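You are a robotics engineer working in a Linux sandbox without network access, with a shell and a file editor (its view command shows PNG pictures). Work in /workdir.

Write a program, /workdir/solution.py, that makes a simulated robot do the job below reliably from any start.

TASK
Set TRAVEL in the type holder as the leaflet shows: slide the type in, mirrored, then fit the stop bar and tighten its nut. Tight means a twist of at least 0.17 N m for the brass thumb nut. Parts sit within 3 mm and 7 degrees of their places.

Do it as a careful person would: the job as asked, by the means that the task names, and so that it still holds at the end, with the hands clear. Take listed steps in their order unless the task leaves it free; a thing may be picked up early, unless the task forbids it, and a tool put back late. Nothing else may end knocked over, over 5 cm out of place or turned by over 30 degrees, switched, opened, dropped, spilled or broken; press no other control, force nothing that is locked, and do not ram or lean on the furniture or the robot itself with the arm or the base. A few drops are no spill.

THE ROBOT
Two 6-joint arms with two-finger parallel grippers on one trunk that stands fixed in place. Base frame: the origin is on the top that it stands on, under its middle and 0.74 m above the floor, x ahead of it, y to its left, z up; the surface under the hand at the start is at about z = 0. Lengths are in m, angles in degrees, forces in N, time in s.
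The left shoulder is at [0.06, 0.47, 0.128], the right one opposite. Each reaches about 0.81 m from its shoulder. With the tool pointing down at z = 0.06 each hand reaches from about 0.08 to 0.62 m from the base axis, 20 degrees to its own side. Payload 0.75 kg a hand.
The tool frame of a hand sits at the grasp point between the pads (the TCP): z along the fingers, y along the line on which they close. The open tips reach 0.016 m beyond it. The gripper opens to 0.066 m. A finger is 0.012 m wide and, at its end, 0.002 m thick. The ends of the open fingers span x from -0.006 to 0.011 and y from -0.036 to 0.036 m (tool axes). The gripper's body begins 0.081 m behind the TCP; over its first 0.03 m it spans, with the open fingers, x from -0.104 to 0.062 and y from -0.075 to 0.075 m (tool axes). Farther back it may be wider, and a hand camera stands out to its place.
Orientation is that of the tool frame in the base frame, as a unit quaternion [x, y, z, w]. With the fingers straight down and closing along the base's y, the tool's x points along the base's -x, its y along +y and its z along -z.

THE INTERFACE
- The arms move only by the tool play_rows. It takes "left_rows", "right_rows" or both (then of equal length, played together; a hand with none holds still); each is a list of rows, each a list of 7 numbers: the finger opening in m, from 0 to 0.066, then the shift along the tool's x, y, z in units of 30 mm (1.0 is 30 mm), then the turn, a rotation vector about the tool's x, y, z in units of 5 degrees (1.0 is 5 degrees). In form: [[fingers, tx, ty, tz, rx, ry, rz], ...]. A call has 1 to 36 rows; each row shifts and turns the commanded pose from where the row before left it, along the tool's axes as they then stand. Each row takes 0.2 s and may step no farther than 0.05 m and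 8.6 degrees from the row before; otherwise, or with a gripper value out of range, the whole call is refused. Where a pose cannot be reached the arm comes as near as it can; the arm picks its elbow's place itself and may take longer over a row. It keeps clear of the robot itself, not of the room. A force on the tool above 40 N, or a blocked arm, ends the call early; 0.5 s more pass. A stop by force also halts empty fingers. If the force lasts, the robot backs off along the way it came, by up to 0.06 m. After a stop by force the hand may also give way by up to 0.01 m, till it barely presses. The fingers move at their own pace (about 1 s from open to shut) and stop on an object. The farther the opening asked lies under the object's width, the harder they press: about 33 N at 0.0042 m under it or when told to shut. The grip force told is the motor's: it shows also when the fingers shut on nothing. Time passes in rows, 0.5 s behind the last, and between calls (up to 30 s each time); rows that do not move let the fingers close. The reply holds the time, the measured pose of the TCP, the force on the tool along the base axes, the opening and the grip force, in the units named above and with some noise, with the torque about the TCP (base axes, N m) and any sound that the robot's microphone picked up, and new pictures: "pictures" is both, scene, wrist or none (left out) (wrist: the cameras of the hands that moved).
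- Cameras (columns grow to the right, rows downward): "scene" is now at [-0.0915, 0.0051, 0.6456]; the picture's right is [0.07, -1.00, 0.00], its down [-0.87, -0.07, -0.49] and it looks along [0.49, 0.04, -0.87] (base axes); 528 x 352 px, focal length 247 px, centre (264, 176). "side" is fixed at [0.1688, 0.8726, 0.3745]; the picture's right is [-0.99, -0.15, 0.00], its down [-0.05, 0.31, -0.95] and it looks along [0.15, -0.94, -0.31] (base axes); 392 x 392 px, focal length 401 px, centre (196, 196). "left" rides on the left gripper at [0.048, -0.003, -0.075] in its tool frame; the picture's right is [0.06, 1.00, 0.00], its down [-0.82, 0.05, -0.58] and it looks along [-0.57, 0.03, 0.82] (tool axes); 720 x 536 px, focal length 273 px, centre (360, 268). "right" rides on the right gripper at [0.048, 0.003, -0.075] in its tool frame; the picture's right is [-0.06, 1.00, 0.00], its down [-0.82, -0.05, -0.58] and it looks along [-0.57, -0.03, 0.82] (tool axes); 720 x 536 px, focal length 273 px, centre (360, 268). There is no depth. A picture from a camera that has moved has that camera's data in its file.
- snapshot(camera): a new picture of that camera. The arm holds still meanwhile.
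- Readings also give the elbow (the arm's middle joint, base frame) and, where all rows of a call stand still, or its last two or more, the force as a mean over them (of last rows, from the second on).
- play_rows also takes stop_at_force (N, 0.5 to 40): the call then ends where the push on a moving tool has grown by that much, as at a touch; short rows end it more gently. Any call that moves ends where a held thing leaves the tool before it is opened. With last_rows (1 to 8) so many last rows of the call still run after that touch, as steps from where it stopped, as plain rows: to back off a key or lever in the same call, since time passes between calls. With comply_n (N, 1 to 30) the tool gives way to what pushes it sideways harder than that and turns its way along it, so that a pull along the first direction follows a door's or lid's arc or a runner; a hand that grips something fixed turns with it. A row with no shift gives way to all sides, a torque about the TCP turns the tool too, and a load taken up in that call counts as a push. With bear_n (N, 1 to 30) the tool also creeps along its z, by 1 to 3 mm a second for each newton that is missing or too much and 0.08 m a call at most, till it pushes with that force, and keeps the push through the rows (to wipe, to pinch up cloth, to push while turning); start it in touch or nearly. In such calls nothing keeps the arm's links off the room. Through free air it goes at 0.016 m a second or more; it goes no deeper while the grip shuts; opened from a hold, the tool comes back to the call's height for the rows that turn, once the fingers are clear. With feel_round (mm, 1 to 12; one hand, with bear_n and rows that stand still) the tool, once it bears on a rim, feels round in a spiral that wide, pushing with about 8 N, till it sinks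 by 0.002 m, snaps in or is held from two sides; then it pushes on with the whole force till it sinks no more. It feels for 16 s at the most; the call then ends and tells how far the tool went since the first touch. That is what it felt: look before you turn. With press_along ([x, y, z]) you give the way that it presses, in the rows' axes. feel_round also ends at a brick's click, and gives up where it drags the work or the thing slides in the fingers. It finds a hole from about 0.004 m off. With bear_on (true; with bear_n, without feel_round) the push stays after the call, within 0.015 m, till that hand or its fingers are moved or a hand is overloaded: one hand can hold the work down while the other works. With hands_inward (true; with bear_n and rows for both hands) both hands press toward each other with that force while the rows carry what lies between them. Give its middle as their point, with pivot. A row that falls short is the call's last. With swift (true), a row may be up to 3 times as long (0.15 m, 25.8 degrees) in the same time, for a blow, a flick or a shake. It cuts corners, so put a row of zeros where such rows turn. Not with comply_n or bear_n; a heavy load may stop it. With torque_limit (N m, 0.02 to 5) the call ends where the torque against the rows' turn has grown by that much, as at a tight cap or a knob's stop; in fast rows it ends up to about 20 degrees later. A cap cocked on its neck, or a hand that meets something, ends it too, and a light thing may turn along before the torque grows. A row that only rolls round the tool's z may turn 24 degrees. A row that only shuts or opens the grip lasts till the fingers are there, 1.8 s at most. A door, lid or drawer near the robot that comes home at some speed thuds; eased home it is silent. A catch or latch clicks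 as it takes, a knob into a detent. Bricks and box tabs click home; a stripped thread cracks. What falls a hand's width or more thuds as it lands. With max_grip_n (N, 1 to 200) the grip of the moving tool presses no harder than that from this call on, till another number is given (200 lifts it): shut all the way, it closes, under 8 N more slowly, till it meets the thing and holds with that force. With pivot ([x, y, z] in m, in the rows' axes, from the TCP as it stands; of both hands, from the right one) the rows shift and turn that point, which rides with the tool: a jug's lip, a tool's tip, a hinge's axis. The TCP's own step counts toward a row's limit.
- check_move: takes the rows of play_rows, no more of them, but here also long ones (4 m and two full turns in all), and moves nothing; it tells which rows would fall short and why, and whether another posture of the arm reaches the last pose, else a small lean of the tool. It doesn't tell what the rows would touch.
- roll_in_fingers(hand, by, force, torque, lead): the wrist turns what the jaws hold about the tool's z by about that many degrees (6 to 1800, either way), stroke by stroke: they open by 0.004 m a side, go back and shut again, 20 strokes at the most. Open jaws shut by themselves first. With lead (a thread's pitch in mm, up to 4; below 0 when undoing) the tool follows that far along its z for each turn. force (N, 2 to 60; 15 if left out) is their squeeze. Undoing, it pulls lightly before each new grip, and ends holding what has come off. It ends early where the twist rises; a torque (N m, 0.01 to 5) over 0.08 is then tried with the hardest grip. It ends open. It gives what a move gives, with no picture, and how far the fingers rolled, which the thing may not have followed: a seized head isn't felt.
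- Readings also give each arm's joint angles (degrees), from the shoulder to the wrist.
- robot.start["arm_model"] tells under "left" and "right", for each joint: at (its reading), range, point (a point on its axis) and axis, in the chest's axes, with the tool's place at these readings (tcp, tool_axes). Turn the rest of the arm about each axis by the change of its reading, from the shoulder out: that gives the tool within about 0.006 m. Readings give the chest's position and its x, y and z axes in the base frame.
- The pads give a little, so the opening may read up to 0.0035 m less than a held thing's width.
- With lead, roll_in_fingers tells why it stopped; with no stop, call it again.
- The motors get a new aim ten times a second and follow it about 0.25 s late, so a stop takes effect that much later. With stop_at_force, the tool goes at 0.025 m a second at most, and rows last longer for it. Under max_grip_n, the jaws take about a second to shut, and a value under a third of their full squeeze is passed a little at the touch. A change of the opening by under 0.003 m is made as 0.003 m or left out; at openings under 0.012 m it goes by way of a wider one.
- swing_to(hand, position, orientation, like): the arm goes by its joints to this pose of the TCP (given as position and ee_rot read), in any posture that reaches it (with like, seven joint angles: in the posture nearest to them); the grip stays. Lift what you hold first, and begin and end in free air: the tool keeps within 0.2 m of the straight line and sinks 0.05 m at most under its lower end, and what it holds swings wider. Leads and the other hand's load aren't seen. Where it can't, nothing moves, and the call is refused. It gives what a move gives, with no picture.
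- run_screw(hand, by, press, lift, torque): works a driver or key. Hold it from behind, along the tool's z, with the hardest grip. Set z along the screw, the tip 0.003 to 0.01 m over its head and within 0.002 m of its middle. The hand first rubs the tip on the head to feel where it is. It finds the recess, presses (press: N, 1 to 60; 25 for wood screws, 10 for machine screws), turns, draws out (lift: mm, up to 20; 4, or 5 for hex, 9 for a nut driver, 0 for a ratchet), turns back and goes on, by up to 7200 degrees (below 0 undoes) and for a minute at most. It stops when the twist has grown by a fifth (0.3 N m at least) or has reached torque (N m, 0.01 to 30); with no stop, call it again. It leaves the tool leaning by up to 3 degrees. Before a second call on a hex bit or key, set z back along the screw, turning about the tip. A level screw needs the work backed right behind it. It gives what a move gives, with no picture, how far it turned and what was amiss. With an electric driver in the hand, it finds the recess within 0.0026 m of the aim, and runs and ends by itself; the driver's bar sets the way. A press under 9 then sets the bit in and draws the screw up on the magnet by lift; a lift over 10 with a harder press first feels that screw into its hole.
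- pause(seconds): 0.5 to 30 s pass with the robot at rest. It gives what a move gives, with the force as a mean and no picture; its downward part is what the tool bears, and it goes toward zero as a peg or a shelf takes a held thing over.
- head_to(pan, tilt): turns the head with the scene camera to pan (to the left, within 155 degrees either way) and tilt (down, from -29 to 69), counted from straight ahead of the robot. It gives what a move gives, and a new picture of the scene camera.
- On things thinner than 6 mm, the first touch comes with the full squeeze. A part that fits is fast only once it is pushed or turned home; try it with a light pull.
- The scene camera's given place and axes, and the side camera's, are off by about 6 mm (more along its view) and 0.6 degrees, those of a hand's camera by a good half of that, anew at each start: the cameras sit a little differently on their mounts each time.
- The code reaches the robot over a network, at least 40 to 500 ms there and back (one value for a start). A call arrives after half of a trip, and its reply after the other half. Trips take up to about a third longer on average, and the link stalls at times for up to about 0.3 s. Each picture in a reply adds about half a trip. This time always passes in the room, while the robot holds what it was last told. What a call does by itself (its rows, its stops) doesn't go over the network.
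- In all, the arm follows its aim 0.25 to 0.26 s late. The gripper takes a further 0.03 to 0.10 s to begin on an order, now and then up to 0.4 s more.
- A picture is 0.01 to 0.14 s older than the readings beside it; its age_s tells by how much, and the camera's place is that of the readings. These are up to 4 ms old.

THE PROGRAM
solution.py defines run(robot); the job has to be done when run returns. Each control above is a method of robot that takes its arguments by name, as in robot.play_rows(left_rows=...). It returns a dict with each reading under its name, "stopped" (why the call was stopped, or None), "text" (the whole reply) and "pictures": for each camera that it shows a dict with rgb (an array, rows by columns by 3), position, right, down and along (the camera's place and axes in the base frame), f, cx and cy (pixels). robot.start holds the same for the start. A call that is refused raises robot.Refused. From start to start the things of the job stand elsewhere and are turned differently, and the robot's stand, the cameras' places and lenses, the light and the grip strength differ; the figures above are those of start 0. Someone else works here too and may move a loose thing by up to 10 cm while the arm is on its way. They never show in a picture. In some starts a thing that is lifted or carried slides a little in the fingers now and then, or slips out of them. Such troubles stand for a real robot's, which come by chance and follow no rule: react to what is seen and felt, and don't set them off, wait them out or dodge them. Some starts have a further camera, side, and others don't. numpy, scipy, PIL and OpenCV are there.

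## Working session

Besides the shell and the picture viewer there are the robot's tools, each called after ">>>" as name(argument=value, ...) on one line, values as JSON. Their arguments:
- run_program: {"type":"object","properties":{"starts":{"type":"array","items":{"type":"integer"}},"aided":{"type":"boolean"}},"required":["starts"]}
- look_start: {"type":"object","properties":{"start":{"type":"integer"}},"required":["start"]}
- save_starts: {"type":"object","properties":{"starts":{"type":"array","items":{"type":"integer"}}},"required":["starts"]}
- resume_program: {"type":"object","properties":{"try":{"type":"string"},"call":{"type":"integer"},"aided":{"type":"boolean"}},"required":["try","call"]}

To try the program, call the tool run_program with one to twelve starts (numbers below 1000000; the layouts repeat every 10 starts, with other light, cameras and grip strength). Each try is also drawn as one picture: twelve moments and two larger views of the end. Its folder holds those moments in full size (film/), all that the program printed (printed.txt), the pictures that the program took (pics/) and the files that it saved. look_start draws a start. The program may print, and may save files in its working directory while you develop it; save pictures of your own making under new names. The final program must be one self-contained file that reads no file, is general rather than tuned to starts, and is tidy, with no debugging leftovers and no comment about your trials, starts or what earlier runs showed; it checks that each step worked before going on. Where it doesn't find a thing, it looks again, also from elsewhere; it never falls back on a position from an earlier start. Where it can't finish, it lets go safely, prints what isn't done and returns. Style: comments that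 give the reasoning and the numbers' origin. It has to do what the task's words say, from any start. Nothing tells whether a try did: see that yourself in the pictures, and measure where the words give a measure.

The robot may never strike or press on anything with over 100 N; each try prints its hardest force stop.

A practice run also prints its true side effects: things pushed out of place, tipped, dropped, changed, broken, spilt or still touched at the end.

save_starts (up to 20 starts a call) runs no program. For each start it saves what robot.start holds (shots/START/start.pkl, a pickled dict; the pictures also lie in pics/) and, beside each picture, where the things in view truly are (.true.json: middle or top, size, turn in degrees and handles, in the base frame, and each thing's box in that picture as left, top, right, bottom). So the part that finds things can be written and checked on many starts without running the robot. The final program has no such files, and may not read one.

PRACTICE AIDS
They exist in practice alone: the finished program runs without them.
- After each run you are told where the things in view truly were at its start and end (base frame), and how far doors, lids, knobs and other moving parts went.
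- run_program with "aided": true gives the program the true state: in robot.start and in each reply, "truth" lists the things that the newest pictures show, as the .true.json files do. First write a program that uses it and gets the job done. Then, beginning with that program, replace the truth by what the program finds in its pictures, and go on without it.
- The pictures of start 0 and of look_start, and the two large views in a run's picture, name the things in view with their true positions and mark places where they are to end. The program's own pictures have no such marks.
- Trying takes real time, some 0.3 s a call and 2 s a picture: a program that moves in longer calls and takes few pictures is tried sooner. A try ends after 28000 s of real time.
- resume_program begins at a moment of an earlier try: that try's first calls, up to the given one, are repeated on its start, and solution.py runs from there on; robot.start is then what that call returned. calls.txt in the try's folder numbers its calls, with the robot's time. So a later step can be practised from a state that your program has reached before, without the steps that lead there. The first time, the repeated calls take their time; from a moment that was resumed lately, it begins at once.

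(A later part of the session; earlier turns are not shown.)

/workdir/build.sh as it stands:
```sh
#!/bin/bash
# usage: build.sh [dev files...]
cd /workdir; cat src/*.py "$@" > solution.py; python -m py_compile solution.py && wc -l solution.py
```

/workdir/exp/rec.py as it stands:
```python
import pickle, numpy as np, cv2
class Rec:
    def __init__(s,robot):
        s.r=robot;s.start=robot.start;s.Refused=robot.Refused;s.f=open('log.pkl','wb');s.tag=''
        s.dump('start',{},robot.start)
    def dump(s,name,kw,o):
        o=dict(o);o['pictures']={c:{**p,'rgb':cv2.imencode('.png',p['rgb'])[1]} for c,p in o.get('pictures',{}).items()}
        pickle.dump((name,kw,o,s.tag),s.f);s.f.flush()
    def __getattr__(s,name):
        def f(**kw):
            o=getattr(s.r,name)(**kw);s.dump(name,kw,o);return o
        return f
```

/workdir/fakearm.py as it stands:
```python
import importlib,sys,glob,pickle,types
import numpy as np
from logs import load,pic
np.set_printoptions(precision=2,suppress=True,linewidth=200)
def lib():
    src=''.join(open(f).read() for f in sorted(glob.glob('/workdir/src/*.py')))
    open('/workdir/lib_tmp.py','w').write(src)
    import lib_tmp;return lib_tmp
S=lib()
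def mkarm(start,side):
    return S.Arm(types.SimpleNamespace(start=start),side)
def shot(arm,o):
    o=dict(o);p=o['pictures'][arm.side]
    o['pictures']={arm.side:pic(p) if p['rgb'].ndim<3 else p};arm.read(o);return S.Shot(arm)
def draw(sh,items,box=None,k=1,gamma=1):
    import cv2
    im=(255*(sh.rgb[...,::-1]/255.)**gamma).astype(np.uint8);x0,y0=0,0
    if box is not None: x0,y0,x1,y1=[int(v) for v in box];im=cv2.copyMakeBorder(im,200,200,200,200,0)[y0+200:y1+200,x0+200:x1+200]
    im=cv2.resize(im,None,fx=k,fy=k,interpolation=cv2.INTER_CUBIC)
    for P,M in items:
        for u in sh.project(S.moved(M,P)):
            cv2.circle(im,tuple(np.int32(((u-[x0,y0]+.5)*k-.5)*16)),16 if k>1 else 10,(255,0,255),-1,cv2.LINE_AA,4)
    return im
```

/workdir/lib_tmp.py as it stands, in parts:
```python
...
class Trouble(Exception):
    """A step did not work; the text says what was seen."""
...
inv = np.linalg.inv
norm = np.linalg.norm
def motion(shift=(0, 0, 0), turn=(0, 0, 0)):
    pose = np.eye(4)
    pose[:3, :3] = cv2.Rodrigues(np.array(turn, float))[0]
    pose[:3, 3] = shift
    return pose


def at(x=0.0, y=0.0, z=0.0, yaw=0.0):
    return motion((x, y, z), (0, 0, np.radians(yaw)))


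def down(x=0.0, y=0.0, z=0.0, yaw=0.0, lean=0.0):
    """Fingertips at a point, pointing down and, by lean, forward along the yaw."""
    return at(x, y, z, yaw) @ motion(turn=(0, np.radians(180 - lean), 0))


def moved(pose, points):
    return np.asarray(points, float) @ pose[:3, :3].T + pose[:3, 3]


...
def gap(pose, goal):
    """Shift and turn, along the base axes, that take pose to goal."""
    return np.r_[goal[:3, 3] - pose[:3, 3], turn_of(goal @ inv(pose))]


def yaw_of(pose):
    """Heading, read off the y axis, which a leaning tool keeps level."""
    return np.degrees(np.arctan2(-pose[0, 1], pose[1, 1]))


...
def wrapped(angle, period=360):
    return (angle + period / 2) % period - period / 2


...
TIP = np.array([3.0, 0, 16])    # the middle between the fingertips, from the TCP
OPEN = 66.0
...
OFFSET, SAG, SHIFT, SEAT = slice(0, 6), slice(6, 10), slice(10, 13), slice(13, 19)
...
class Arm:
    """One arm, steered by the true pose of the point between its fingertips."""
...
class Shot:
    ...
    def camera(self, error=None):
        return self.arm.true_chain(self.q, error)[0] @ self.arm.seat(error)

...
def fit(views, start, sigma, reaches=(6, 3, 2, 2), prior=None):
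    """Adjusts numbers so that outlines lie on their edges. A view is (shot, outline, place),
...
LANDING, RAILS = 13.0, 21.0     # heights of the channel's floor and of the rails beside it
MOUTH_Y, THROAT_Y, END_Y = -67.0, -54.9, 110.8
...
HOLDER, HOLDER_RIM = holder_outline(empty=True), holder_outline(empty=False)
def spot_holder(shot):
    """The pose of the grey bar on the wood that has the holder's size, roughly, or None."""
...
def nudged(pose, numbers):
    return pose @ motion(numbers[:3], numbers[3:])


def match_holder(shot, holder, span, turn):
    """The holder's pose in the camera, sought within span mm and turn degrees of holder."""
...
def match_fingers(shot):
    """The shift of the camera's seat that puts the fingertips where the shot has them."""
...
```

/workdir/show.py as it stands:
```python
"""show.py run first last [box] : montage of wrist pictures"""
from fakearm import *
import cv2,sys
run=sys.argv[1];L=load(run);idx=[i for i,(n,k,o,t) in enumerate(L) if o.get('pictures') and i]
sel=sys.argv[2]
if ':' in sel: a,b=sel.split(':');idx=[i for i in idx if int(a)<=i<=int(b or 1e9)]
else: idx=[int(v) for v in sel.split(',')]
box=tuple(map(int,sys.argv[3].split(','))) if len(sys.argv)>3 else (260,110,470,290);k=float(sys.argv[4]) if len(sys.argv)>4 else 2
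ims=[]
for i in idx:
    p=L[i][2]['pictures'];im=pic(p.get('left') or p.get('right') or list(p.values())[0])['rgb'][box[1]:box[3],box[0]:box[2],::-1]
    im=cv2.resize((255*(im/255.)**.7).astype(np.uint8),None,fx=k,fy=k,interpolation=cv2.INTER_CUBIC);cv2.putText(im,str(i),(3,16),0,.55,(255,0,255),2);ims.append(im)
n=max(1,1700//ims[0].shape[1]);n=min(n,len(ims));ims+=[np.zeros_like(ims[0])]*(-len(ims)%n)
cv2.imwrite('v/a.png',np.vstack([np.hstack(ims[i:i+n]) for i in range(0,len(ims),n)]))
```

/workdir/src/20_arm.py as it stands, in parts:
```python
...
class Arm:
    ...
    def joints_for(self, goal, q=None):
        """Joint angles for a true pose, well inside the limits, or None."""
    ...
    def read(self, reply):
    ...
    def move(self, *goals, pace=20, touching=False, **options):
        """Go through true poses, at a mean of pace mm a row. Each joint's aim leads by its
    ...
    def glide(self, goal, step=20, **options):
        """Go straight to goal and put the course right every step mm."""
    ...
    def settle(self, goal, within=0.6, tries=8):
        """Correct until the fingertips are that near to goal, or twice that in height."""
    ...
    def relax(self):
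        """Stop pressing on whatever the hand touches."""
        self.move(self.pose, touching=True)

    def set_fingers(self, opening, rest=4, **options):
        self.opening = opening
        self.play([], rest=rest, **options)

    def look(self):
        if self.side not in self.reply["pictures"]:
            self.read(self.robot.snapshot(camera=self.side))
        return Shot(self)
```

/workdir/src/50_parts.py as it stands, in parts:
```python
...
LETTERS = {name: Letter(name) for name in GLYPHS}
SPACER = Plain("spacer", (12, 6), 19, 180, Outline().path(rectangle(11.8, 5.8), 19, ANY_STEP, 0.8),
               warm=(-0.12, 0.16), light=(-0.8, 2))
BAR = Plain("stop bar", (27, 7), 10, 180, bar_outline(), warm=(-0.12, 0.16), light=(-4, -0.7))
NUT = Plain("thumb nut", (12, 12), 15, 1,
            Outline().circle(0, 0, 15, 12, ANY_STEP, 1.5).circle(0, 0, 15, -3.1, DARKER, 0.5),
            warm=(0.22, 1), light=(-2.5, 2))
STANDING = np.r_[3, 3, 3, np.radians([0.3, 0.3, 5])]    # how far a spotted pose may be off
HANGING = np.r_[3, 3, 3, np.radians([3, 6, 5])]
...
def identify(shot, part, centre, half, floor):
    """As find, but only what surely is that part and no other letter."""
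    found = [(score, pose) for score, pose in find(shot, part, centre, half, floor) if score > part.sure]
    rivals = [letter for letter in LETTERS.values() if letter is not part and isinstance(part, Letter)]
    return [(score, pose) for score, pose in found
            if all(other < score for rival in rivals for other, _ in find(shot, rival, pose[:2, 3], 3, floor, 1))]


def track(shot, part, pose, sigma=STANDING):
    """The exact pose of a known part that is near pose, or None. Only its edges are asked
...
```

```bash
cd /workdir && cat > src/60_job.py <<'E'
# --------------------------------------------------------------------- job

# The leaflet's order, from the closed end of the channel.
LINE = [LETTERS[name] for name in ("ornament", *"LEVART", "ornament")] + [SPACER]
TRAY = 4.0          # height of the trays' felt
CLEAR = 62.0        # fingertips this high carry any part over the stud
STAGE_Y = -100.0    # where parts are set down on the landing
OVER_RAILS = RAILS + 5      # fingertips this high clear the rails and reach 6 mm down a type's body

# Views of the holder for calibration, in its frame: x, y, z, yaw, lean.
VIEWS = {
    "left": [(30, 0, 150, 0, 0), (10, 40, 90, 0, 15), (35, -50, 80, 0, -10), (0, 60, 110, -90, 0),
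             (0, -30, 75, -90, 0), (20, 110, 100, -40, 0), (0, 0, 120, 60, 10), (0, -70, 75, 90, 0),
             (0, -80, 60, 0, 0)],
    "right": [(0, -170, 150, 90, 20), (0, -120, 80, 90, 25), (-30, -160, 110, 135, 10),
              (30, -160, 110, 45, 10), (20, -190, 120, 0, 0), (0, -200, 80, 90, 0)],
}
OVERVIEW = {"left": down(320, 160, 230), "right": down(310, -60, 230, 60, 10)}
PARK = {"left": down(290, 400, 150), "right": down(240, -260, 200)}
# Middles of the patches of the table that are searched for parts, each in one picture.
PATCHES = [(230, 450), (370, 450), (370, 340), (230, 340), (230, -100), (370, -100), (370, 10), (230, 10),
           (230, 120), (370, 120), (370, 230), (230, 230), (230, -210), (370, -210)]


class Job:
    def __init__(self, robot):
        self.robot = robot
        self.left, self.right = Arm(robot, "left"), Arm(robot, "right")
        self.holder = None
        self.known = []         # parts that lie about, with their poses

    # ---- moving

    def travel(self, arm, goal, **options):
        """Up, across and down to goal, once the other arm is out of the way."""
        other = self.right if arm is self.left else self.left
        if norm(gap(other.pose, PARK[other.side])[:3]) > 20:
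            self.go(other, PARK[other.side])
        self.go(arm, goal, **options)

    def go(self, arm, goal, **options):
        legs = [at(z=CLEAR - pose[2, 3]) @ pose for pose in (arm.pose, goal) if pose[2, 3] < CLEAR - 1]
        arm.move(*legs, goal, **options)

    def view(self, arm, goal):
        self.travel(arm, goal, picture=True)
        return arm.look()

    # ---- seeing

    def calibrate(self, arm):
        shot = self.view(arm, OVERVIEW[arm.side])
        arm.error[SEAT][:3] = match_fingers(shot)
        holder, sights = spot_holder(shot), []
        for view in [None] + VIEWS[arm.side]:
            if view is not None:
                if arm.joints_for(holder @ down(*view)) is None:
                    continue
                shot = self.view(arm, holder @ down(*view))
            rough = len(sights) < 4
            pose, share, count = match_holder(shot, holder, 15 if rough else 6, 5 if rough else 2)
            if share > 0.5 and count > 40:
                sights.append((shot, pose))
                holder, _ = calibrate(arm, sights, holder, closely=False)
        holder, shares = calibrate(arm, sights, holder, closely=True)
        note("cal", arm.side, holder[:2, 3], yaw_of(holder), np.array(shares[:len(sights)]))  # DEV
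        if self.holder is None:
            self.holder = holder
        arm.frame = self.holder @ inv(holder)

    def track_holder(self, arm):
        """Follows small shifts of the holder in the hand's present picture."""
        shot = arm.look()
        to_camera = inv(shot.camera()) @ self.holder
        numbers, [(share, count)] = fit([(shot, HOLDER_RIM, lambda n: nudged(to_camera, n))], np.zeros(6),
                                        np.r_[2, 2, 0.01, 1e-4, 1e-4, 0.01], (8, 4, 2))
        note("      holder", numbers[:2], round(np.degrees(numbers[5]), 2), round(share, 2), count)  # DEV
        if share < 0.6:
            raise Trouble("the holder is not where it was")
        self.holder = self.holder @ at(*numbers[:2], 0, np.degrees(numbers[5]))

    def local(self, pose):
        """A pose's point in the holder's frame."""
        return moved(inv(self.holder), pose[:3, 3])

    def search(self, wanted, patches):
        """Looks at one patch after another until the wanted parts are known."""
        for x, y in patches:
            missing = {part for part in wanted if wanted.count(part) > sum(p is part for p, _ in self.known)}
            if not missing:
                return
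            arm, side = (self.left, 1) if y > 60 else (self.right, -1)
            arm.opening = OPEN
            shot = self.view(arm, down(x, y + 80 * side, 110, -90 * side, -15))
            for part in missing:
                for score, pose in identify(shot, part, (x, y), (95, 75), TRAY):
                    if all(norm(gap(pose, other)[:2]) > 15 for _, other in self.known):
                        note("found", part.name, pose[:3, 3], round(yaw_of(pose)), round(score, 2))  # DEV
                        self.known.append((part, pose))

    # ---- handling

    def grasps(self, part, pose, place):
        """Ways to take a part, best first: arm, fingertips in the part's frame, width there,
        and the part's next place in the holder's frame."""
        height = {BAR: 5, NUT: 8}.get(part, 12)
        quarter = 90 if part is BAR else 0
        if part is NUT:
            yaws = np.array([0, -45, -90, 45]) - yaw_of(pose)
        else:
            yaws = sorted((quarter, quarter + 180), key=lambda yaw: abs(wrapped(yaw_of(pose) + yaw + 30)))
        for yaw in yaws:
            grip = down(0, 0, height, yaw)
            if part is NUT:
                grip = grip @ motion((TIP[0], 0, 0))
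            yield self.left, grip, 2 * part.half[0 if part is BAR else 1], (
                place if part.period == 360 else place @ at(yaw=quarter - yaw))
        yaw = 90 - yaw_of(pose)
        if part is not NUT:
            yaw -= wrapped(yaw - 90 + quarter, 180)
        yield self.right, down(0, 0, height + 1, yaw, 20), 2 * part.half[1 if part is BAR else 0], (
            at(0, STAGE_Y, LANDING, 90 - yaw))

    def pick(self, part, pose, place):
        """Takes a part up. Gives the arm, the part's pose in the hand and its next place."""
        for _ in range(3):
            for arm, grip, width, goal in self.grasps(part, pose, place):
                lookout = at(z=CLEAR - (pose @ grip)[2, 3]) @ pose @ grip
                if arm.joints_for(lookout) is not None:
                    break
            else:
                raise Trouble("neither hand reaches the " + part.name)
            arm.opening = min(OPEN, width + 18)
            found = identify(self.view(arm, lookout), part, pose[:2, 3], 50, pose[2, 3])
            if not found:
                raise Trouble("the %s is not where it was" % part.name)
            seen, before = facing(found[0][1], pose, part), pose
            note("   look", arm.side, part.name, gap(before, seen)[:3], round(yaw_of(seen) - yaw_of(before), 1), round(found[0][0], 2))  # DEV
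            pose = seen
            if norm(gap(before, pose)[:2]) < 8 and abs(wrapped(yaw_of(pose) - yaw_of(before))) < 8:
                break
        arm.move(at(z=part.top + 4 - grip[2, 3]) @ pose @ grip, pace=8, picture=True)
        pose = self.see(arm, part, pose)
        arm.move(pose @ grip, pace=4)
        arm.settle(pose @ grip, 0.9)
        arm.set_fingers(0, rest=5)
        note("   width", arm.width - width, arm.reply[arm.side + "_grip_force"])  # DEV
        if not -3.5 < arm.width - width < 1:
            raise Trouble("the fingers did not close squarely on the " + part.name)
        return arm, inv(grip), goal

    def see(self, arm, part, pose, sigma=STANDING):
        seen = track(arm.look(), part, pose, sigma)
        if seen is None:
            raise Trouble("the %s is not where it should be" % part.name)
        return facing(seen, pose, part)

    def hover(self, arm, part, held, place, height):
        """Brings the held part that high over its place, and sees both again."""
        self.view(arm, at(z=height) @ self.holder @ place @ inv(held))
        self.track_holder(arm)
        return inv(arm.pose) @ self.see(arm, part, arm.pose @ held, HANGING)

    def put(self, arm, part, held, place, release):
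        held = self.hover(arm, part, held, place, CLEAR - (place @ inv(held))[2, 3])
        goal = self.holder @ place @ inv(held)
        arm.move(at(z=4) @ goal, pace=8)
        arm.settle(at(z=3) @ goal, 0.8)
        arm.move(at(z=-1) @ goal, pace=2, touching=True)
        note("   down", gap(arm.pose, goal)[:3])  # DEV
        arm.relax()
        arm.set_fingers(release)
        note("   released", gap(arm.pose, goal)[:3], arm.width - release)  # DEV

    def fetch(self, part, place):
        """Gets a part into the left hand; the right one passes it over by way of the landing."""
        pose = self.known.pop([p for p, _ in self.known].index(part))[1]
        arm, held, goal = self.pick(part, pose, place)
        if arm is self.right:
            self.put(arm, part, held, goal, arm.width + 16)
            arm, held, goal = self.pick(part, self.holder @ goal, place)
        return held, goal

    def set_type(self, part, home):
        arm, half = self.left, part.half[1]
        held, place = self.fetch(part, at(0, STAGE_Y, LANDING))
        self.put(arm, part, held, place, 2 * half + 2.5)
        for y in (-45, max(-40, home - 13)):
            arm.glide(self.holder @ down(0, y, OVER_RAILS), picture=True)
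            self.track_holder(arm)
            pose = self.see(arm, part, self.holder @ at(0, y - 1, LANDING))

        def pusher(y, z=0):
            return self.holder @ motion((0, y - half, OVER_RAILS + z), (np.radians(15), 0, 0)) @ down(y=OPEN / 2)

        y = self.local(pose)[1]
        arm.move(at(z=16) @ arm.pose, pace=8)
        arm.opening = OPEN
        arm.move(pusher(y - 5, 16), pace=8)
        arm.move(pusher(y - 5), pace=5)
        arm.glide(pusher(home - 3))
        for over in (0.5, 1.5, 3):
            arm.move(pusher(home + over), pace=2, touching=True, picture=True)
            note("   push", gap(arm.pose, pusher(home))[:3], arm.reply["left_contact_force"])  # DEV
            self.track_holder(arm)
            if self.local(self.see(arm, part, self.holder @ at(0, home, LANDING)))[1] > home - 0.6:
                break
        arm.move(pusher(home - 4), pace=4)

    def run(self):
        self.calibrate(self.left)
        self.calibrate(self.right)
        self.search(LINE + [BAR, NUT], PATCHES)
        y = END_Y
        for part in LINE:
            note("==", part.name)  # DEV
            self.set_type(part, y - part.half[1])
            y -= 2 * part.half[1]
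        self.view(self.left, self.holder @ down(25, 30, 90))
        for view in ((0, -60, 55, 90, 0), (0, -40, 55, 0, 0), (0, -30, 55, -90, 0), (19, -50, 50, 45, 0)):  # DEV
            self.view(self.left, self.holder @ down(*view))  # DEV


E
cat >> src/50_parts.py <<'E'


def facing(pose, like, part):
    """Of the poses in which a part looks the same as in pose, the one turned most like another."""
    turn = wrapped(yaw_of(pose) - yaw_of(like))
    return pose @ at(yaw=wrapped(turn, part.period) - turn)


E
cat > exp/dev.py <<'E'

import traceback,time
np.set_printoptions(precision=2,suppress=True,linewidth=200,legacy='1.25')
REC=[None]
def note(*a):
    print('%4d'%REC[0].n if REC[0] else '',*a)
def run(robot):
    REC[0]=Rec(robot);job=Job(REC[0])
    try: job.run()
    finally:
        print('cpu',time.process_time())
        pickle.dump({a.side:(a.error,a.frame) for a in (job.left,job.right)}|{'holder':job.holder},open('cal.pkl','wb'))
E
python - <<'E'
s=open('/workdir/exp/rec.py').read()
s=s.replace("s.tag=''","s.tag='';s.n=-1").replace("        o=dict(o);","        s.n+=1;o=dict(o);")
open('/workdir/exp/rec.py','w').write(s)
s=open('/workdir/fakearm.py').read()
s=s.replace("write(src)","write(src+'\\ndef note(*a): print(*a)\\n')")
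open('/workdir/fakearm.py','w').write(s)
E
./build.sh exp/rec.py exp/dev.py
```

```text
1017 solution.py
```

>>> run_program(starts=[3,4], aided=true)

```text
start 3: the program crashed; ended at 493 s after 262 calls; force stops 0; side effects: type blank is still touched; picture: runs/009_start3/film.png
truly, at the start (base frame, m): brass diamond ornament middle [0.315, 0.461, 0.014], turned -107.0 degrees; brass l letter middle [0.233, 0.008, 0.014], turned -91.0 degrees; brass e letter middle [0.3, 0.413, 0.014], turned -107.0 degrees; brass v letter middle [0.252, 0.48, 0.014], turned -107.0 degrees; brass a letter middle [0.177, 0.009, 0.014], turned -91.0 degrees; brass r letter middle [0.364, 0.393, 0.014], turned -107.0 degrees; brass t letter middle [0.378, 0.441, 0.014], turned -107.0 degrees; brass diamond ornament middle [0.289, 0.007, 0.014], turned -91.0 degrees; blank type spacer middle [0.176, -0.041, 0.014], turned -91.0 degrees; black stop bar middle [0.351, -0.019, 0.009], turned -1.0 degrees; brass thumb nut middle [0.292, -0.043, 0.012], turned 179.0 degrees; terrazzo candle base middle [0.33, -0.445, 0.064], turned -90.0 degrees; candle holder leaflet middle [0.605, -0.445, 0.133], turned -90.0 degrees; green saucer bead middle [0.446, -0.625, 0.016], turned -90.0 degrees; teal drum bead middle [0.374, -0.265, 0.02], turned -90.0 degrees; beeswax candle middle [0.374, -0.697, 0.051], turned -90.0 degrees
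truly, at the end (base frame, m): brass diamond ornament middle [0.33, 0.286, 0.024], turned -90.0 degrees; brass l letter middle [0.33, 0.272, 0.024], turned -90.0 degrees; brass e letter middle [0.33, 0.256, 0.024], turned -90.0 degrees; brass v letter middle [0.33, 0.239, 0.024], turned -90.0 degrees; brass a letter middle [0.33, 0.219, 0.024], turned -90.0 degrees; brass r letter middle [0.33, 0.2, 0.024], turned -90.0 degrees; brass t letter middle [0.33, 0.183, 0.024], turned -90.0 degrees; brass diamond ornament middle [0.33, 0.167, 0.024], turned -90.0 degrees; blank type spacer middle [0.332, 0.082, 0.06], turned -90.0 degrees; black stop bar middle [0.351, -0.019, 0.009], turned -1.0 degrees; brass thumb nut middle [0.292, -0.043, 0.012], turned 179.0 degrees; steel type holder middle [0.33, 0.182, 0.02], turned -90.0 degrees; blue type tray middle [0.262, -0.018, 0.004], turned -91.0 degrees; brass p letter middle [0.232, -0.042, 0.014], turned -91.0 degrees; wooden ball bead middle [0.302, -0.265, 0.023], turned -90.0 degrees; pink saucer bead middle [0.23, -0.265, 0.016], turned -90.0 degrees
ament [ 0.68  0.18 -1.22] [ 0.   0.  -0.2] 1.0
 235       settle 2 [-0.36  0.3   0.2 ] [-0.12 -0.01 -0.15]
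 236    width -1.0 22.3
 237       holder [0.14 0.02] 0.04 0.95 142
 237       track ornament [-0.69  0.18 -1.66] [0.65 0.12 0.46] 1.0
 241       settle 3 [ 0.36 -0.68 -0.  ] [ 0.08 -0.07 -0.02]
 242    down [ 0.55 -0.64 -0.19]
 244    released [ 0.46 -0.34 -0.4 ] -0.3999999999999986
 245       glide [-2.23 -0.97 -1.  ]
 246       glide [ 0.47  1.2  -0.51]
 247       glide [ 0.42  0.36 -0.19]
 248       glide [ 0.45 -0.88 -0.52]
 248       holder [ 0.19 -0.18] -0.08 0.93 89
 248       track ornament [0.   1.01 0.36] [ 0.   -0.    0.27] 1.0
 249       glide [ 0.3  -0.2  -0.48]
 250       glide [-0.38  0.18 -0.29]
 250       holder [-0.  -0.2] 0.01 0.94 99
 250       track ornament [0.27 0.01 0.37] [ 0.   -0.    0.09] 1.0
 254       glide [-0.7   0.49  0.39]
 255       glide [ 0.37  0.03 -1.2 ]
 256    push [-1.02 -1.11 -0.65] [2.5, -3.2, -1.4]
 256       holder [-0.05  0.36] 0.12 0.9 106
 256       track ornament [0.22 0.89 0.31] [ 0.   -0.   -0.21] 1.0
 257 == spacer
 258    look left spacer [-2.63  3.76 -2.08] -1.3 1.0
 259       track spacer [-0.62 -0.27  0.67] [-0.    0.06  0.07] 1.0
 260       settle 0 [ 0.11 -0.41  0.22] [-0.05  0.04  0.13]
 261    width -1.0999999999999996 22.4
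 262       holder [-0.26 -0.19] -0.06 0.95 139
 262       track spacer [-0. -0.  0.] [-0. -0.  0.] 0
cpu 31.469563668
Traceback (most recent call last):
  File "solution.py", line 1014, in run
    try: job.run()
         ~~~~~~~^^
  File "solution.py", line 987, in run
    self.set_type(part, y - part.half[1])
    ~~~~~~~~~~~~~^^^^^^^^^^^^^^^^^^^^^^^^
  File "solution.py", line 957, in set_type
    self.put(arm, part, held, place, 2 * half + 2.5)
    ~~~~~~~~^^^^^^^^^^^^^^^^^^^^^^^^^^^^^^^^^^^^^^^^
  File "solution.py", line 935, in put
    held = self.hover(arm, part, held, place, CLEAR - (place @ inv(held))[2, 3])
  File "solution.py", line 932, in hover
    return inv(arm.pose) @ self.see(arm, part, arm.pose @ held, HANGING)
                           ~~~~~~~~^^^^^^^^^^^^^^^^^^^^^^^^^^^^^^^^^^^^^
  File "solution.py", line 925, in see
    raise Trouble("the %s is not where it should be" % part.name)
<run_path>.Trouble: the spacer is not where it should be

start 4: the program crashed; ended at 147 s after 41 calls; force stops 0; side effects: type diamond is still touched; picture: runs/009_start4/film.png
truly, at the start (base frame, m): brass diamond ornament middle [0.321, 0.386, 0.014], turned -84.0 degrees; brass l letter middle [0.301, -0.08, 0.014], turned -88.0 degrees; brass e letter middle [0.327, 0.336, 0.014], turned -84.0 degrees; brass v letter middle [0.256, 0.379, 0.014], turned -84.0 degrees; brass a letter middle [0.245, -0.082, 0.014], turned -88.0 degrees; brass r letter middle [0.392, 0.343, 0.014], turned -84.0 degrees; brass t letter middle [0.387, 0.393, 0.014], turned -84.0 degrees; brass diamond ornament middle [0.357, -0.078, 0.014], turned -88.0 degrees; blank type spacer middle [0.247, -0.132, 0.014], turned -88.0 degrees; black stop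 bar middle [0.42, -0.101, 0.009], turned 2.0 degrees; brass thumb nut middle [0.363, -0.128, 0.012], turned -178.0 degrees; blue type tray middle [0.331, -0.104, 0.004], turned -88.0 degrees; brass p letter middle [0.303, -0.13, 0.014], turned -88.0 degrees; steel type holder middle [0.33, 0.132, 0.02], turned -90.0 degrees; brass k letter middle [0.261, 0.33, 0.014], turned -84.0 degrees; wooden ball bead middle [0.374, -0.243, 0.023], turned -90.0 degrees
truly, at the end (base frame, m): brass diamond ornament middle [0.331, 0.056, 0.024], turned -90.0 degrees; brass l letter middle [0.301, -0.08, 0.014], turned -88.0 degrees; brass e letter middle [0.327, 0.336, 0.014], turned -84.0 degrees; brass v letter middle [0.256, 0.379, 0.014], turned -84.0 degrees; brass a letter middle [0.245, -0.082, 0.014], turned -88.0 degrees; brass r letter middle [0.392, 0.343, 0.014], turned -84.0 degrees; brass t letter middle [0.387, 0.393, 0.014], turned -84.0 degrees; brass diamond ornament middle [0.357, -0.078, 0.014], turned -88.0 degrees; blank type spacer middle [0.247, -0.132, 0.014], turned -88.0 degrees; black stop bar middle [0.42, -0.101, 0.009], turned 2.0 degrees; brass thumb nut middle [0.363, -0.128, 0.012], turned -178.0 degrees; steel type holder middle [0.33, 0.132, 0.02], turned -90.0 degrees; blue type tray middle [0.331, -0.104, 0.004], turned -88.0 degrees; brass p letter middle [0.303, -0.13, 0.014], turned -88.0 degrees; pink saucer bead middle [0.23, -0.243, 0.016], turned -90.0 degrees; pink saucer bead middle [0.23, -0.315, 0.016], turned -90.0 degrees
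  11 cal left [340.22 138.86] 1.0193958311847022 [0.96 0.94 0.84 0.86 0.79 0.85 0.93 0.98 0.86 0.99]
  19 cal right [340.88 128.69] -0.7666104741978532 [1. 1. 1. 1. 1. 1. 1.]
  21 found ornament [325.65 394.28   5.26] 5 0.91
  21 found V [261.   386.26   5.62] 7 0.91
  22 found T [392.01 401.3    3.86] 8 0.85
  23 found E [332.91 344.29   5.43] 7 0.96
  23 found R [397.57 352.06   4.52] 7 0.94
  26 found A [258.6  -77.99   4.02] 4 0.99
  26 found spacer [ 261.28 -127.35    3.87] 4 1.0
  26 found L [313.74 -75.28   4.53] 3 0.99
  27 found ornament [371.11 -71.79   4.6 ] 2 1.0
  27 found stop bar [434.24 -92.29   3.82] 93 1.0
  27 found thumb nut [ 377.65 -121.33    5.9 ] 0 0.97
  27 == ornament
  29    look left ornament [ 0.18 -2.05  1.39] 1.9 1.0
  30       track ornament [ 0.15  0.04 -0.54] [-0.    0.    0.38] 1.0
  33       settle 2 [-0.52 -0.08 -1.15] [ 0.08 -0.03 -0.21]
  34    width -1.0999999999999996 33.1
  35       holder [ 0.23 -0.08] 0.01 0.96 126
  35       track ornament [-1.63 -0.01 -2.15] [0.48 1.65 0.27] 1.0
  36       settle 0 [-0.24  0.36 -0.34] [-0.19 -0.01  0.05]
  37    down [-0.54  0.74 -2.34]
  39    released [-0.46 -1.   -2.28] 0.3000000000000007
  40       glide [-1.06 -0.24 -1.15]
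  41       glide [ 1.01 -1.14  6.46]
cpu 21.471655583
Traceback (most recent call last):
  File "solution.py", line 1014, in run
    try: job.run()
         ~~~~~~~^^
  File "solution.py", line 987, in run
    self.set_type(part, y - part.half[1])
    ~~~~~~~~~~~~~^^^^^^^^^^^^^^^^^^^^^^^^
  File "solution.py", line 959, in set_type
    arm.glide(self.holder @ down(0, y, OVER_RAILS), picture=True)
    ~~~~~~~~~^^^^^^^^^^^^^^^^^^^^^^^^^^^^^^^^^^^^^^^^^^^^^^^^^^^^
  File "solution.py", line 266, in glide
    raise Trouble("something holds up the %s hand" % self.side)
<run_path>.Trouble: something holds up the left hand
```

```bash
cd /workdir && cat runs/009_start3/printed.txt | cut -c1-110 | head -190; python show.py 009_start3 258,259,262,256 160,60,560,400 2
```

```text
  11 cal left [323.53 176.44] -0.9366691384013153 [0.99 0.95 0.87 0.94 0.86 0.88 0.99 1.   0.99 0.98]
  19 cal right [316.19 188.52] 0.7558763458774367 [1. 1. 1. 1. 1. 1. 1.]
  21 found E [296.44 408.68   4.48] -18 1.0
  21 found V [249.61 476.39   4.94] -18 0.99
  22 found ornament [313.2  456.47   4.78] 164 1.0
  22 found T [375.35 435.82   4.46] -18 1.0
  22 found R [359.92 388.88   4.32] -18 0.99
  26 found thumb nut [280.37 -50.42   6.39] 0 0.92
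  26 found spacer [168.62 -47.66   5.5 ] -1 1.0
  28 found stop bar [340.66 -23.34   1.08] 88 0.98
  29 found ornament [277.36   1.19   6.24] -1 0.91
  29 found L [223.34   3.95   4.23] -2 0.93
  29 found A [169.22   5.56   4.33] -2 0.94
  29 == ornament
  31    look left ornament [-0.85 -1.15  0.48] -2.7 1.0
  32       track ornament [-0.06 -0.04 -0.38] [ 0.01 -0.    0.89] 1.0
  37       settle 4 [-0.19 -0.31 -0.34] [-0.07  0.2   0.24]
  38    width -1.0 22.7
  39       holder [ 0.07 -0.07] 0.09 0.95 138
  39       track ornament [-0.93  0.02 -1.13] [ 0.02 -0.41  0.35] 1.0
  42       settle 2 [-0.33 -0.06  0.67] [ 0.03  0.06 -0.21]
  43    down [-0.48  0.33 -0.31]
  45    released [-0.58  0.53 -0.31] -0.3999999999999986
  46       glide [ 0.41 -0.8   1.99]
  47       glide [0.76 0.04 3.43]
  48       glide [-1.11 -0.82  1.19]
  49       glide [-0.33 -0.44  1.08]
  49       holder [0.08 0.35] -0.12 0.92 87
  49       track ornament [0.22 0.07 0.12] [ 0.   -0.    0.29] 1.0
  50       glide [-0.69 -0.36 -0.27]
  51       glide [-0.24  0.41 -0.5 ]
  52       glide [-0.71 -0.47  0.01]
  53       glide [ 0.05 -0.47  0.46]
  54       glide [-0.22  0.45 -0.07]
  55       glide [-0.56  0.03 -0.5 ]
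  56       glide [-0.92 -0.58  0.23]
  57       glide [-0.24  0.52  0.56]
  57       holder [-0.1  -0.03] 0.0 0.95 63
  57       track ornament [ 0.05 -0.49  0.68] [ 0.01 -0.01  0.34] 1.0
  61       glide [0.63 0.74 1.57]
  62       glide [ 0.14  0.16 -0.19]
  63    push [ 0.43 -0.08  0.03] [2.5, -3.1, -0.9]
  63       holder [-0.2   0.17] 0.04 0.93 51
  63       track ornament [-0.1  -0.16  0.6 ] [ 0.   -0.   -0.01] 1.0
  64 == L
  65    look left L [ 0.13 -0.3  -0.67] -0.2 0.96
  66       track L [ 0.3  -0.07 -0.35] [ 0.   -0.01 -0.06] 0.96
  67       settle 0 [-0.29 -0.18  0.61] [-0.02  0.23 -0.17]
  68    width -1.5000000000000018 23.8
  69       holder [ 0.2  -0.34] 0.01 0.96 134
  69       track L [-0.07 -0.17  0.25] [-0.34  0.19 -0.11] 0.95
  73       settle 3 [-0.01 -0.34  1.18] [-0.11  0.03 -0.15]
  74    down [0.14 0.29 0.36]
  76    released [0.14 0.29 0.16] 0.10000000000000142
  77       glide [0.15 0.61 0.49]
  78       glide [-0.44  0.44  0.85]
  79       glide [-0.24  0.67 -0.01]
  80       glide [ 0.28 -0.64  0.3 ]
  80       holder [0.06 0.02] -0.01 0.95 90
  80       track L [-0.86  0.01  1.03] [ 0.01 -0.06 -0.15] 0.86
  81       glide [ 0.06  0.35 -0.11]
  82       glide [-0.21  0.17  0.48]
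  83       glide [ 0.06 -0.2  -0.26]
  84       glide [-0.18  0.2  -0.25]
  85       glide [ 0.65  0.42 -0.04]
  86       glide [-0.26 -0.17  0.12]
  87       glide [-0.33  0.53 -0.04]
  87       holder [0.04 0.03] 0.06 0.97 72
  87       track L [-0.5  -1.17  0.5 ] [-0.02 -0.01  0.59] 0.93
  91       glide [-0.1  -0.26 -0.7 ]
  92       glide [-1.55 -0.16  0.87]
  93    push [0.33 0.07 0.25] [2.8, -2.9, -0.8]
  93       holder [-0.04  0.19] 0.07 0.95 63
  93       track L [-0.48 -0.55  0.33] [-0.    0.   -0.18] 0.95
  94 == E
  95    look left E [ 0.69 -0.9   0.51] 0.0 0.96
  96       track E [ 0.22  0.12 -0.75] [0.02 0.03 0.25] 0.98
  97       settle 0 [-0.35  0.76 -0.11] [ 0.18 -0.01 -0.14]
  98    width -0.8999999999999986 22.6
  99       holder [-0.28 -0.26] 0.02 0.93 137
  99       track E [-0.4   0.44  1.74] [ 1.16  1.16 -0.04] 0.94
 101       settle 1 [ 0.62 -0.21  0.46] [-0.05 -0.17  0.19]
 102    down [ 0.53  0.72 -1.21]
 104    released [ 0.63  0.52 -1.31] -0.3999999999999986
 105       glide [-0.6   0.41 -0.97]
 106       glide [-0.48 -0.51  1.23]
 107       glide [ 0.32 -0.29 -0.01]
 108       glide [ 0.45 -0.59  0.5 ]
 108       holder [0.19 0.28] -0.11 0.95 90
 108       track E [-0.43  0.35  0.41] [0.01 0.06 0.04] 0.97
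 109       glide [-0.28  0.22  0.42]
 110       glide [ 0.39 -0.2  -0.38]
 111       glide [ 0.6  -0.32  0.1 ]
 112       glide [-1.15  0.22  0.  ]
 113       glide [-0.33 -0.32 -0.74]
 114       glide [0.16 0.39 0.57]
 114       holder [ 0.21 -0.27] 0.01 0.95 77
 114       track E [-0.03 -0.09  0.74] [0.02 0.06 0.27] 0.97
 118       glide [-0.35 -0.19 -0.13]
 119       glide [ 0.16  0.4  -0.31]
 120    push [ 0.96 -0.08 -0.19] [2.2, -3.4, 0.5]
 120       holder [-0.47  0.34] -0.0 0.95 74
 120       track E [-0.17 -0.22  0.81] [0.02 0.07 0.05] 0.96
 121 == V
 122    look left V [ 0.28 -0.49  0.29] 0.2 0.98
 123       track V [-0.27 -0.1  -0.25] [-0.02  0.02 -0.06] 0.98
 126       settle 2 [ 0.21  0.37 -0.01] [ 0.14 -0.09 -0.16]
 127    width -0.7999999999999972 22.6
 128       holder [ 0.14 -0.41] 0.09 0.92 134
 128       track V [-0.29  0.24  0.27] [0.56 1.4  0.14] 1.0
 130       settle 1 [0.02 0.08 0.42] [-0.15  0.02 -0.09]
 131    down [ 0.05  1.04 -0.97]
 133    released [ 0.05  1.14 -1.17] -0.29999999999999716
 134       glide [-0.19  0.3  -0.94]
 135       glide [ 0.52 -0.08  1.17]
 136       glide [ 0.08 -1.07 -1.31]
 137       glide [ 0.95  0.27 -0.29]
 137       holder [0.28 0.3 ] -0.13 0.94 92
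 137       track V [-0.46 -0.6   0.55] [0.   0.01 0.16] 0.98
 138       glide [-0.23 -0.06 -0.11]
 139       glide [-0.4   0.39 -0.99]
 140       glide [-0.3  -0.06  0.64]
 141       glide [-0.04  0.21 -0.58]
 142       glide [-0.08  0.8   0.38]
 143       glide [ 0.83 -0.67  0.44]
 143       holder [-0.01  0.  ] -0.02 0.97 83
 143       track V [-0.8   0.64  0.85] [ 0.01 -0.01 -0.11] 0.96
 147       glide [-0.61 -1.07  0.95]
 148       glide [ 0.6   0.27 -0.11]
 149    push [-0.43  0.04 -0.53] [2.6, -4.4, -0.1]
 149       holder [-0.12 -0.1 ] 0.03 0.96 87
 149       track V [-0.56  0.33  1.07] [-0.02  0.02  0.04] 0.98
 150 == A
 151    look left A [-1.93  0.47 -0.56] -0.1 0.98
 152       track A [ 0.47 -0.11 -0.6 ] [-0.02 -0.01  0.24] 0.97
 156       settle 3 [-0.14 -0.84  0.54] [-0.17  0.02  0.09]
 157    width -1.2000000000000028 23.1
 158       holder [0.33 0.1 ] -0.07 0.93 136
 158       track A [0.01 0.38 0.15] [ 0.53  0.64 -0.09] 1.0
 159       settle 0 [ 0.44 -0.27 -0.98] [-0.08  0.09  0.08]
 160    down [-0.13  0.03 -0.09]
 162    released [-0.03 -0.07 -0.19] 0.09999999999999787
 163       glide [ 0.09  0.74 -1.32]
 164       glide [-0.3  -0.25 -0.09]
 165       glide [-0.64  0.62 -1.23]
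 166       glide [ 0.27 -0.44  0.58]
 166       holder [-0.22 -0.07] 0.02 0.93 90
 166       track A [-1.48  0.09  1.7 ] [-0.03 -0.04  0.42] 0.97
 167       glide [-1.13 -0.66 -0.32]
 168       glide [ 0.46 -0.71 -0.77]
 169       glide [ 0.17  0.48 -0.69]
 170       glide [ 0.26  0.95 -0.55]
 170       holder [-0.21 -0.04] 0.06 0.92 94
 170       track A [-0.8  -1.31  1.18] [-0.05 -0.03  0.73] 0.91
 174       glide [ 0.17 -0.4   0.95]
 175       glide [-0.27 -0.09 -0.67]
 176    push [ 0.23 -0.81 -0.36] [2.5, -3.0, -0.9]
 176       holder [-0.04  0.38] 0.01 0.9 89
 176       track A [-0.44  0.31  0.41] [-0.   -0.02  0.11] 0.98
 177 == R
 178    look left R [-0.19 -1.53  0.49] 0.0 0.99
 179       track R [ 0.38  0.11 -0.53] [0.02 0.03 0.29] 0.99
 180       settle 0 [ 0.26  0.43 -0.43] [0.01 0.09 0.31]
 181    width -0.6999999999999993 22.8
 182       holder [ 0.29 -0.13] -0.05 0.94 137
 182       track R [0.59 0.44 0.3 ] [1.13 0.43 0.53] 0.99
 184       settle 1 [-0.5   0.12  1.01] [-0.08  0.1   0.06]
 185    down [-0.34  0.42 -0.51]
 187    released [-1.23  1.51 -0.58] -0.20000000000000284
 188       glide [ 0.03  0.76 -1.26]
 189       glide [ 0.35 -0.1  -0.14]
 190       glide [-0.41  0.07 -1.49]
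 191       glide [ 0.66 -0.43 -0.12]
 191       holder [-0.07  0.14] -0.02 0.95 93
 191       track R [-0.85  0.24  0.84] [0.01 0.01 0.31] 0.88
 192       glide [ 0.25  0.95 -0.21]
 193       glide [-0.66  0.08 -0.62]
 194       glide [-0.16 -0.15  0.24]
 195       glide [ 0.08  0.08 -0.61]
 195       holder [-0.03 -0.31] 0.03 0.9 108
 195       track R [-0.58  0.16  0.71] [0.02 0.02 0.42] 0.97
 199       glide [ 0.18  0.28 -1.03]
 200       glide [ 0.5   0.1  -0.41]
 201    push [ 0.57 -0.7  -0.29] [3.0, -3.1, -0.2]
 201       holder [-0.03  0.28] -0.09 0.91 97
 201       track R [-0.52  0.6   0.51] [0.02 0.01 0.07] 0.99
 202 == T
 203    look left T [ 0.03 -0.9   0.28] 0.2 0.94
 204       track T [ 0.21  0.04 -0.55] [0.03 0.02 0.  ] 0.94
 205       settle 0 [-0.04 -0.12  0.46] [ 0.11 -0.12  0.09]
```

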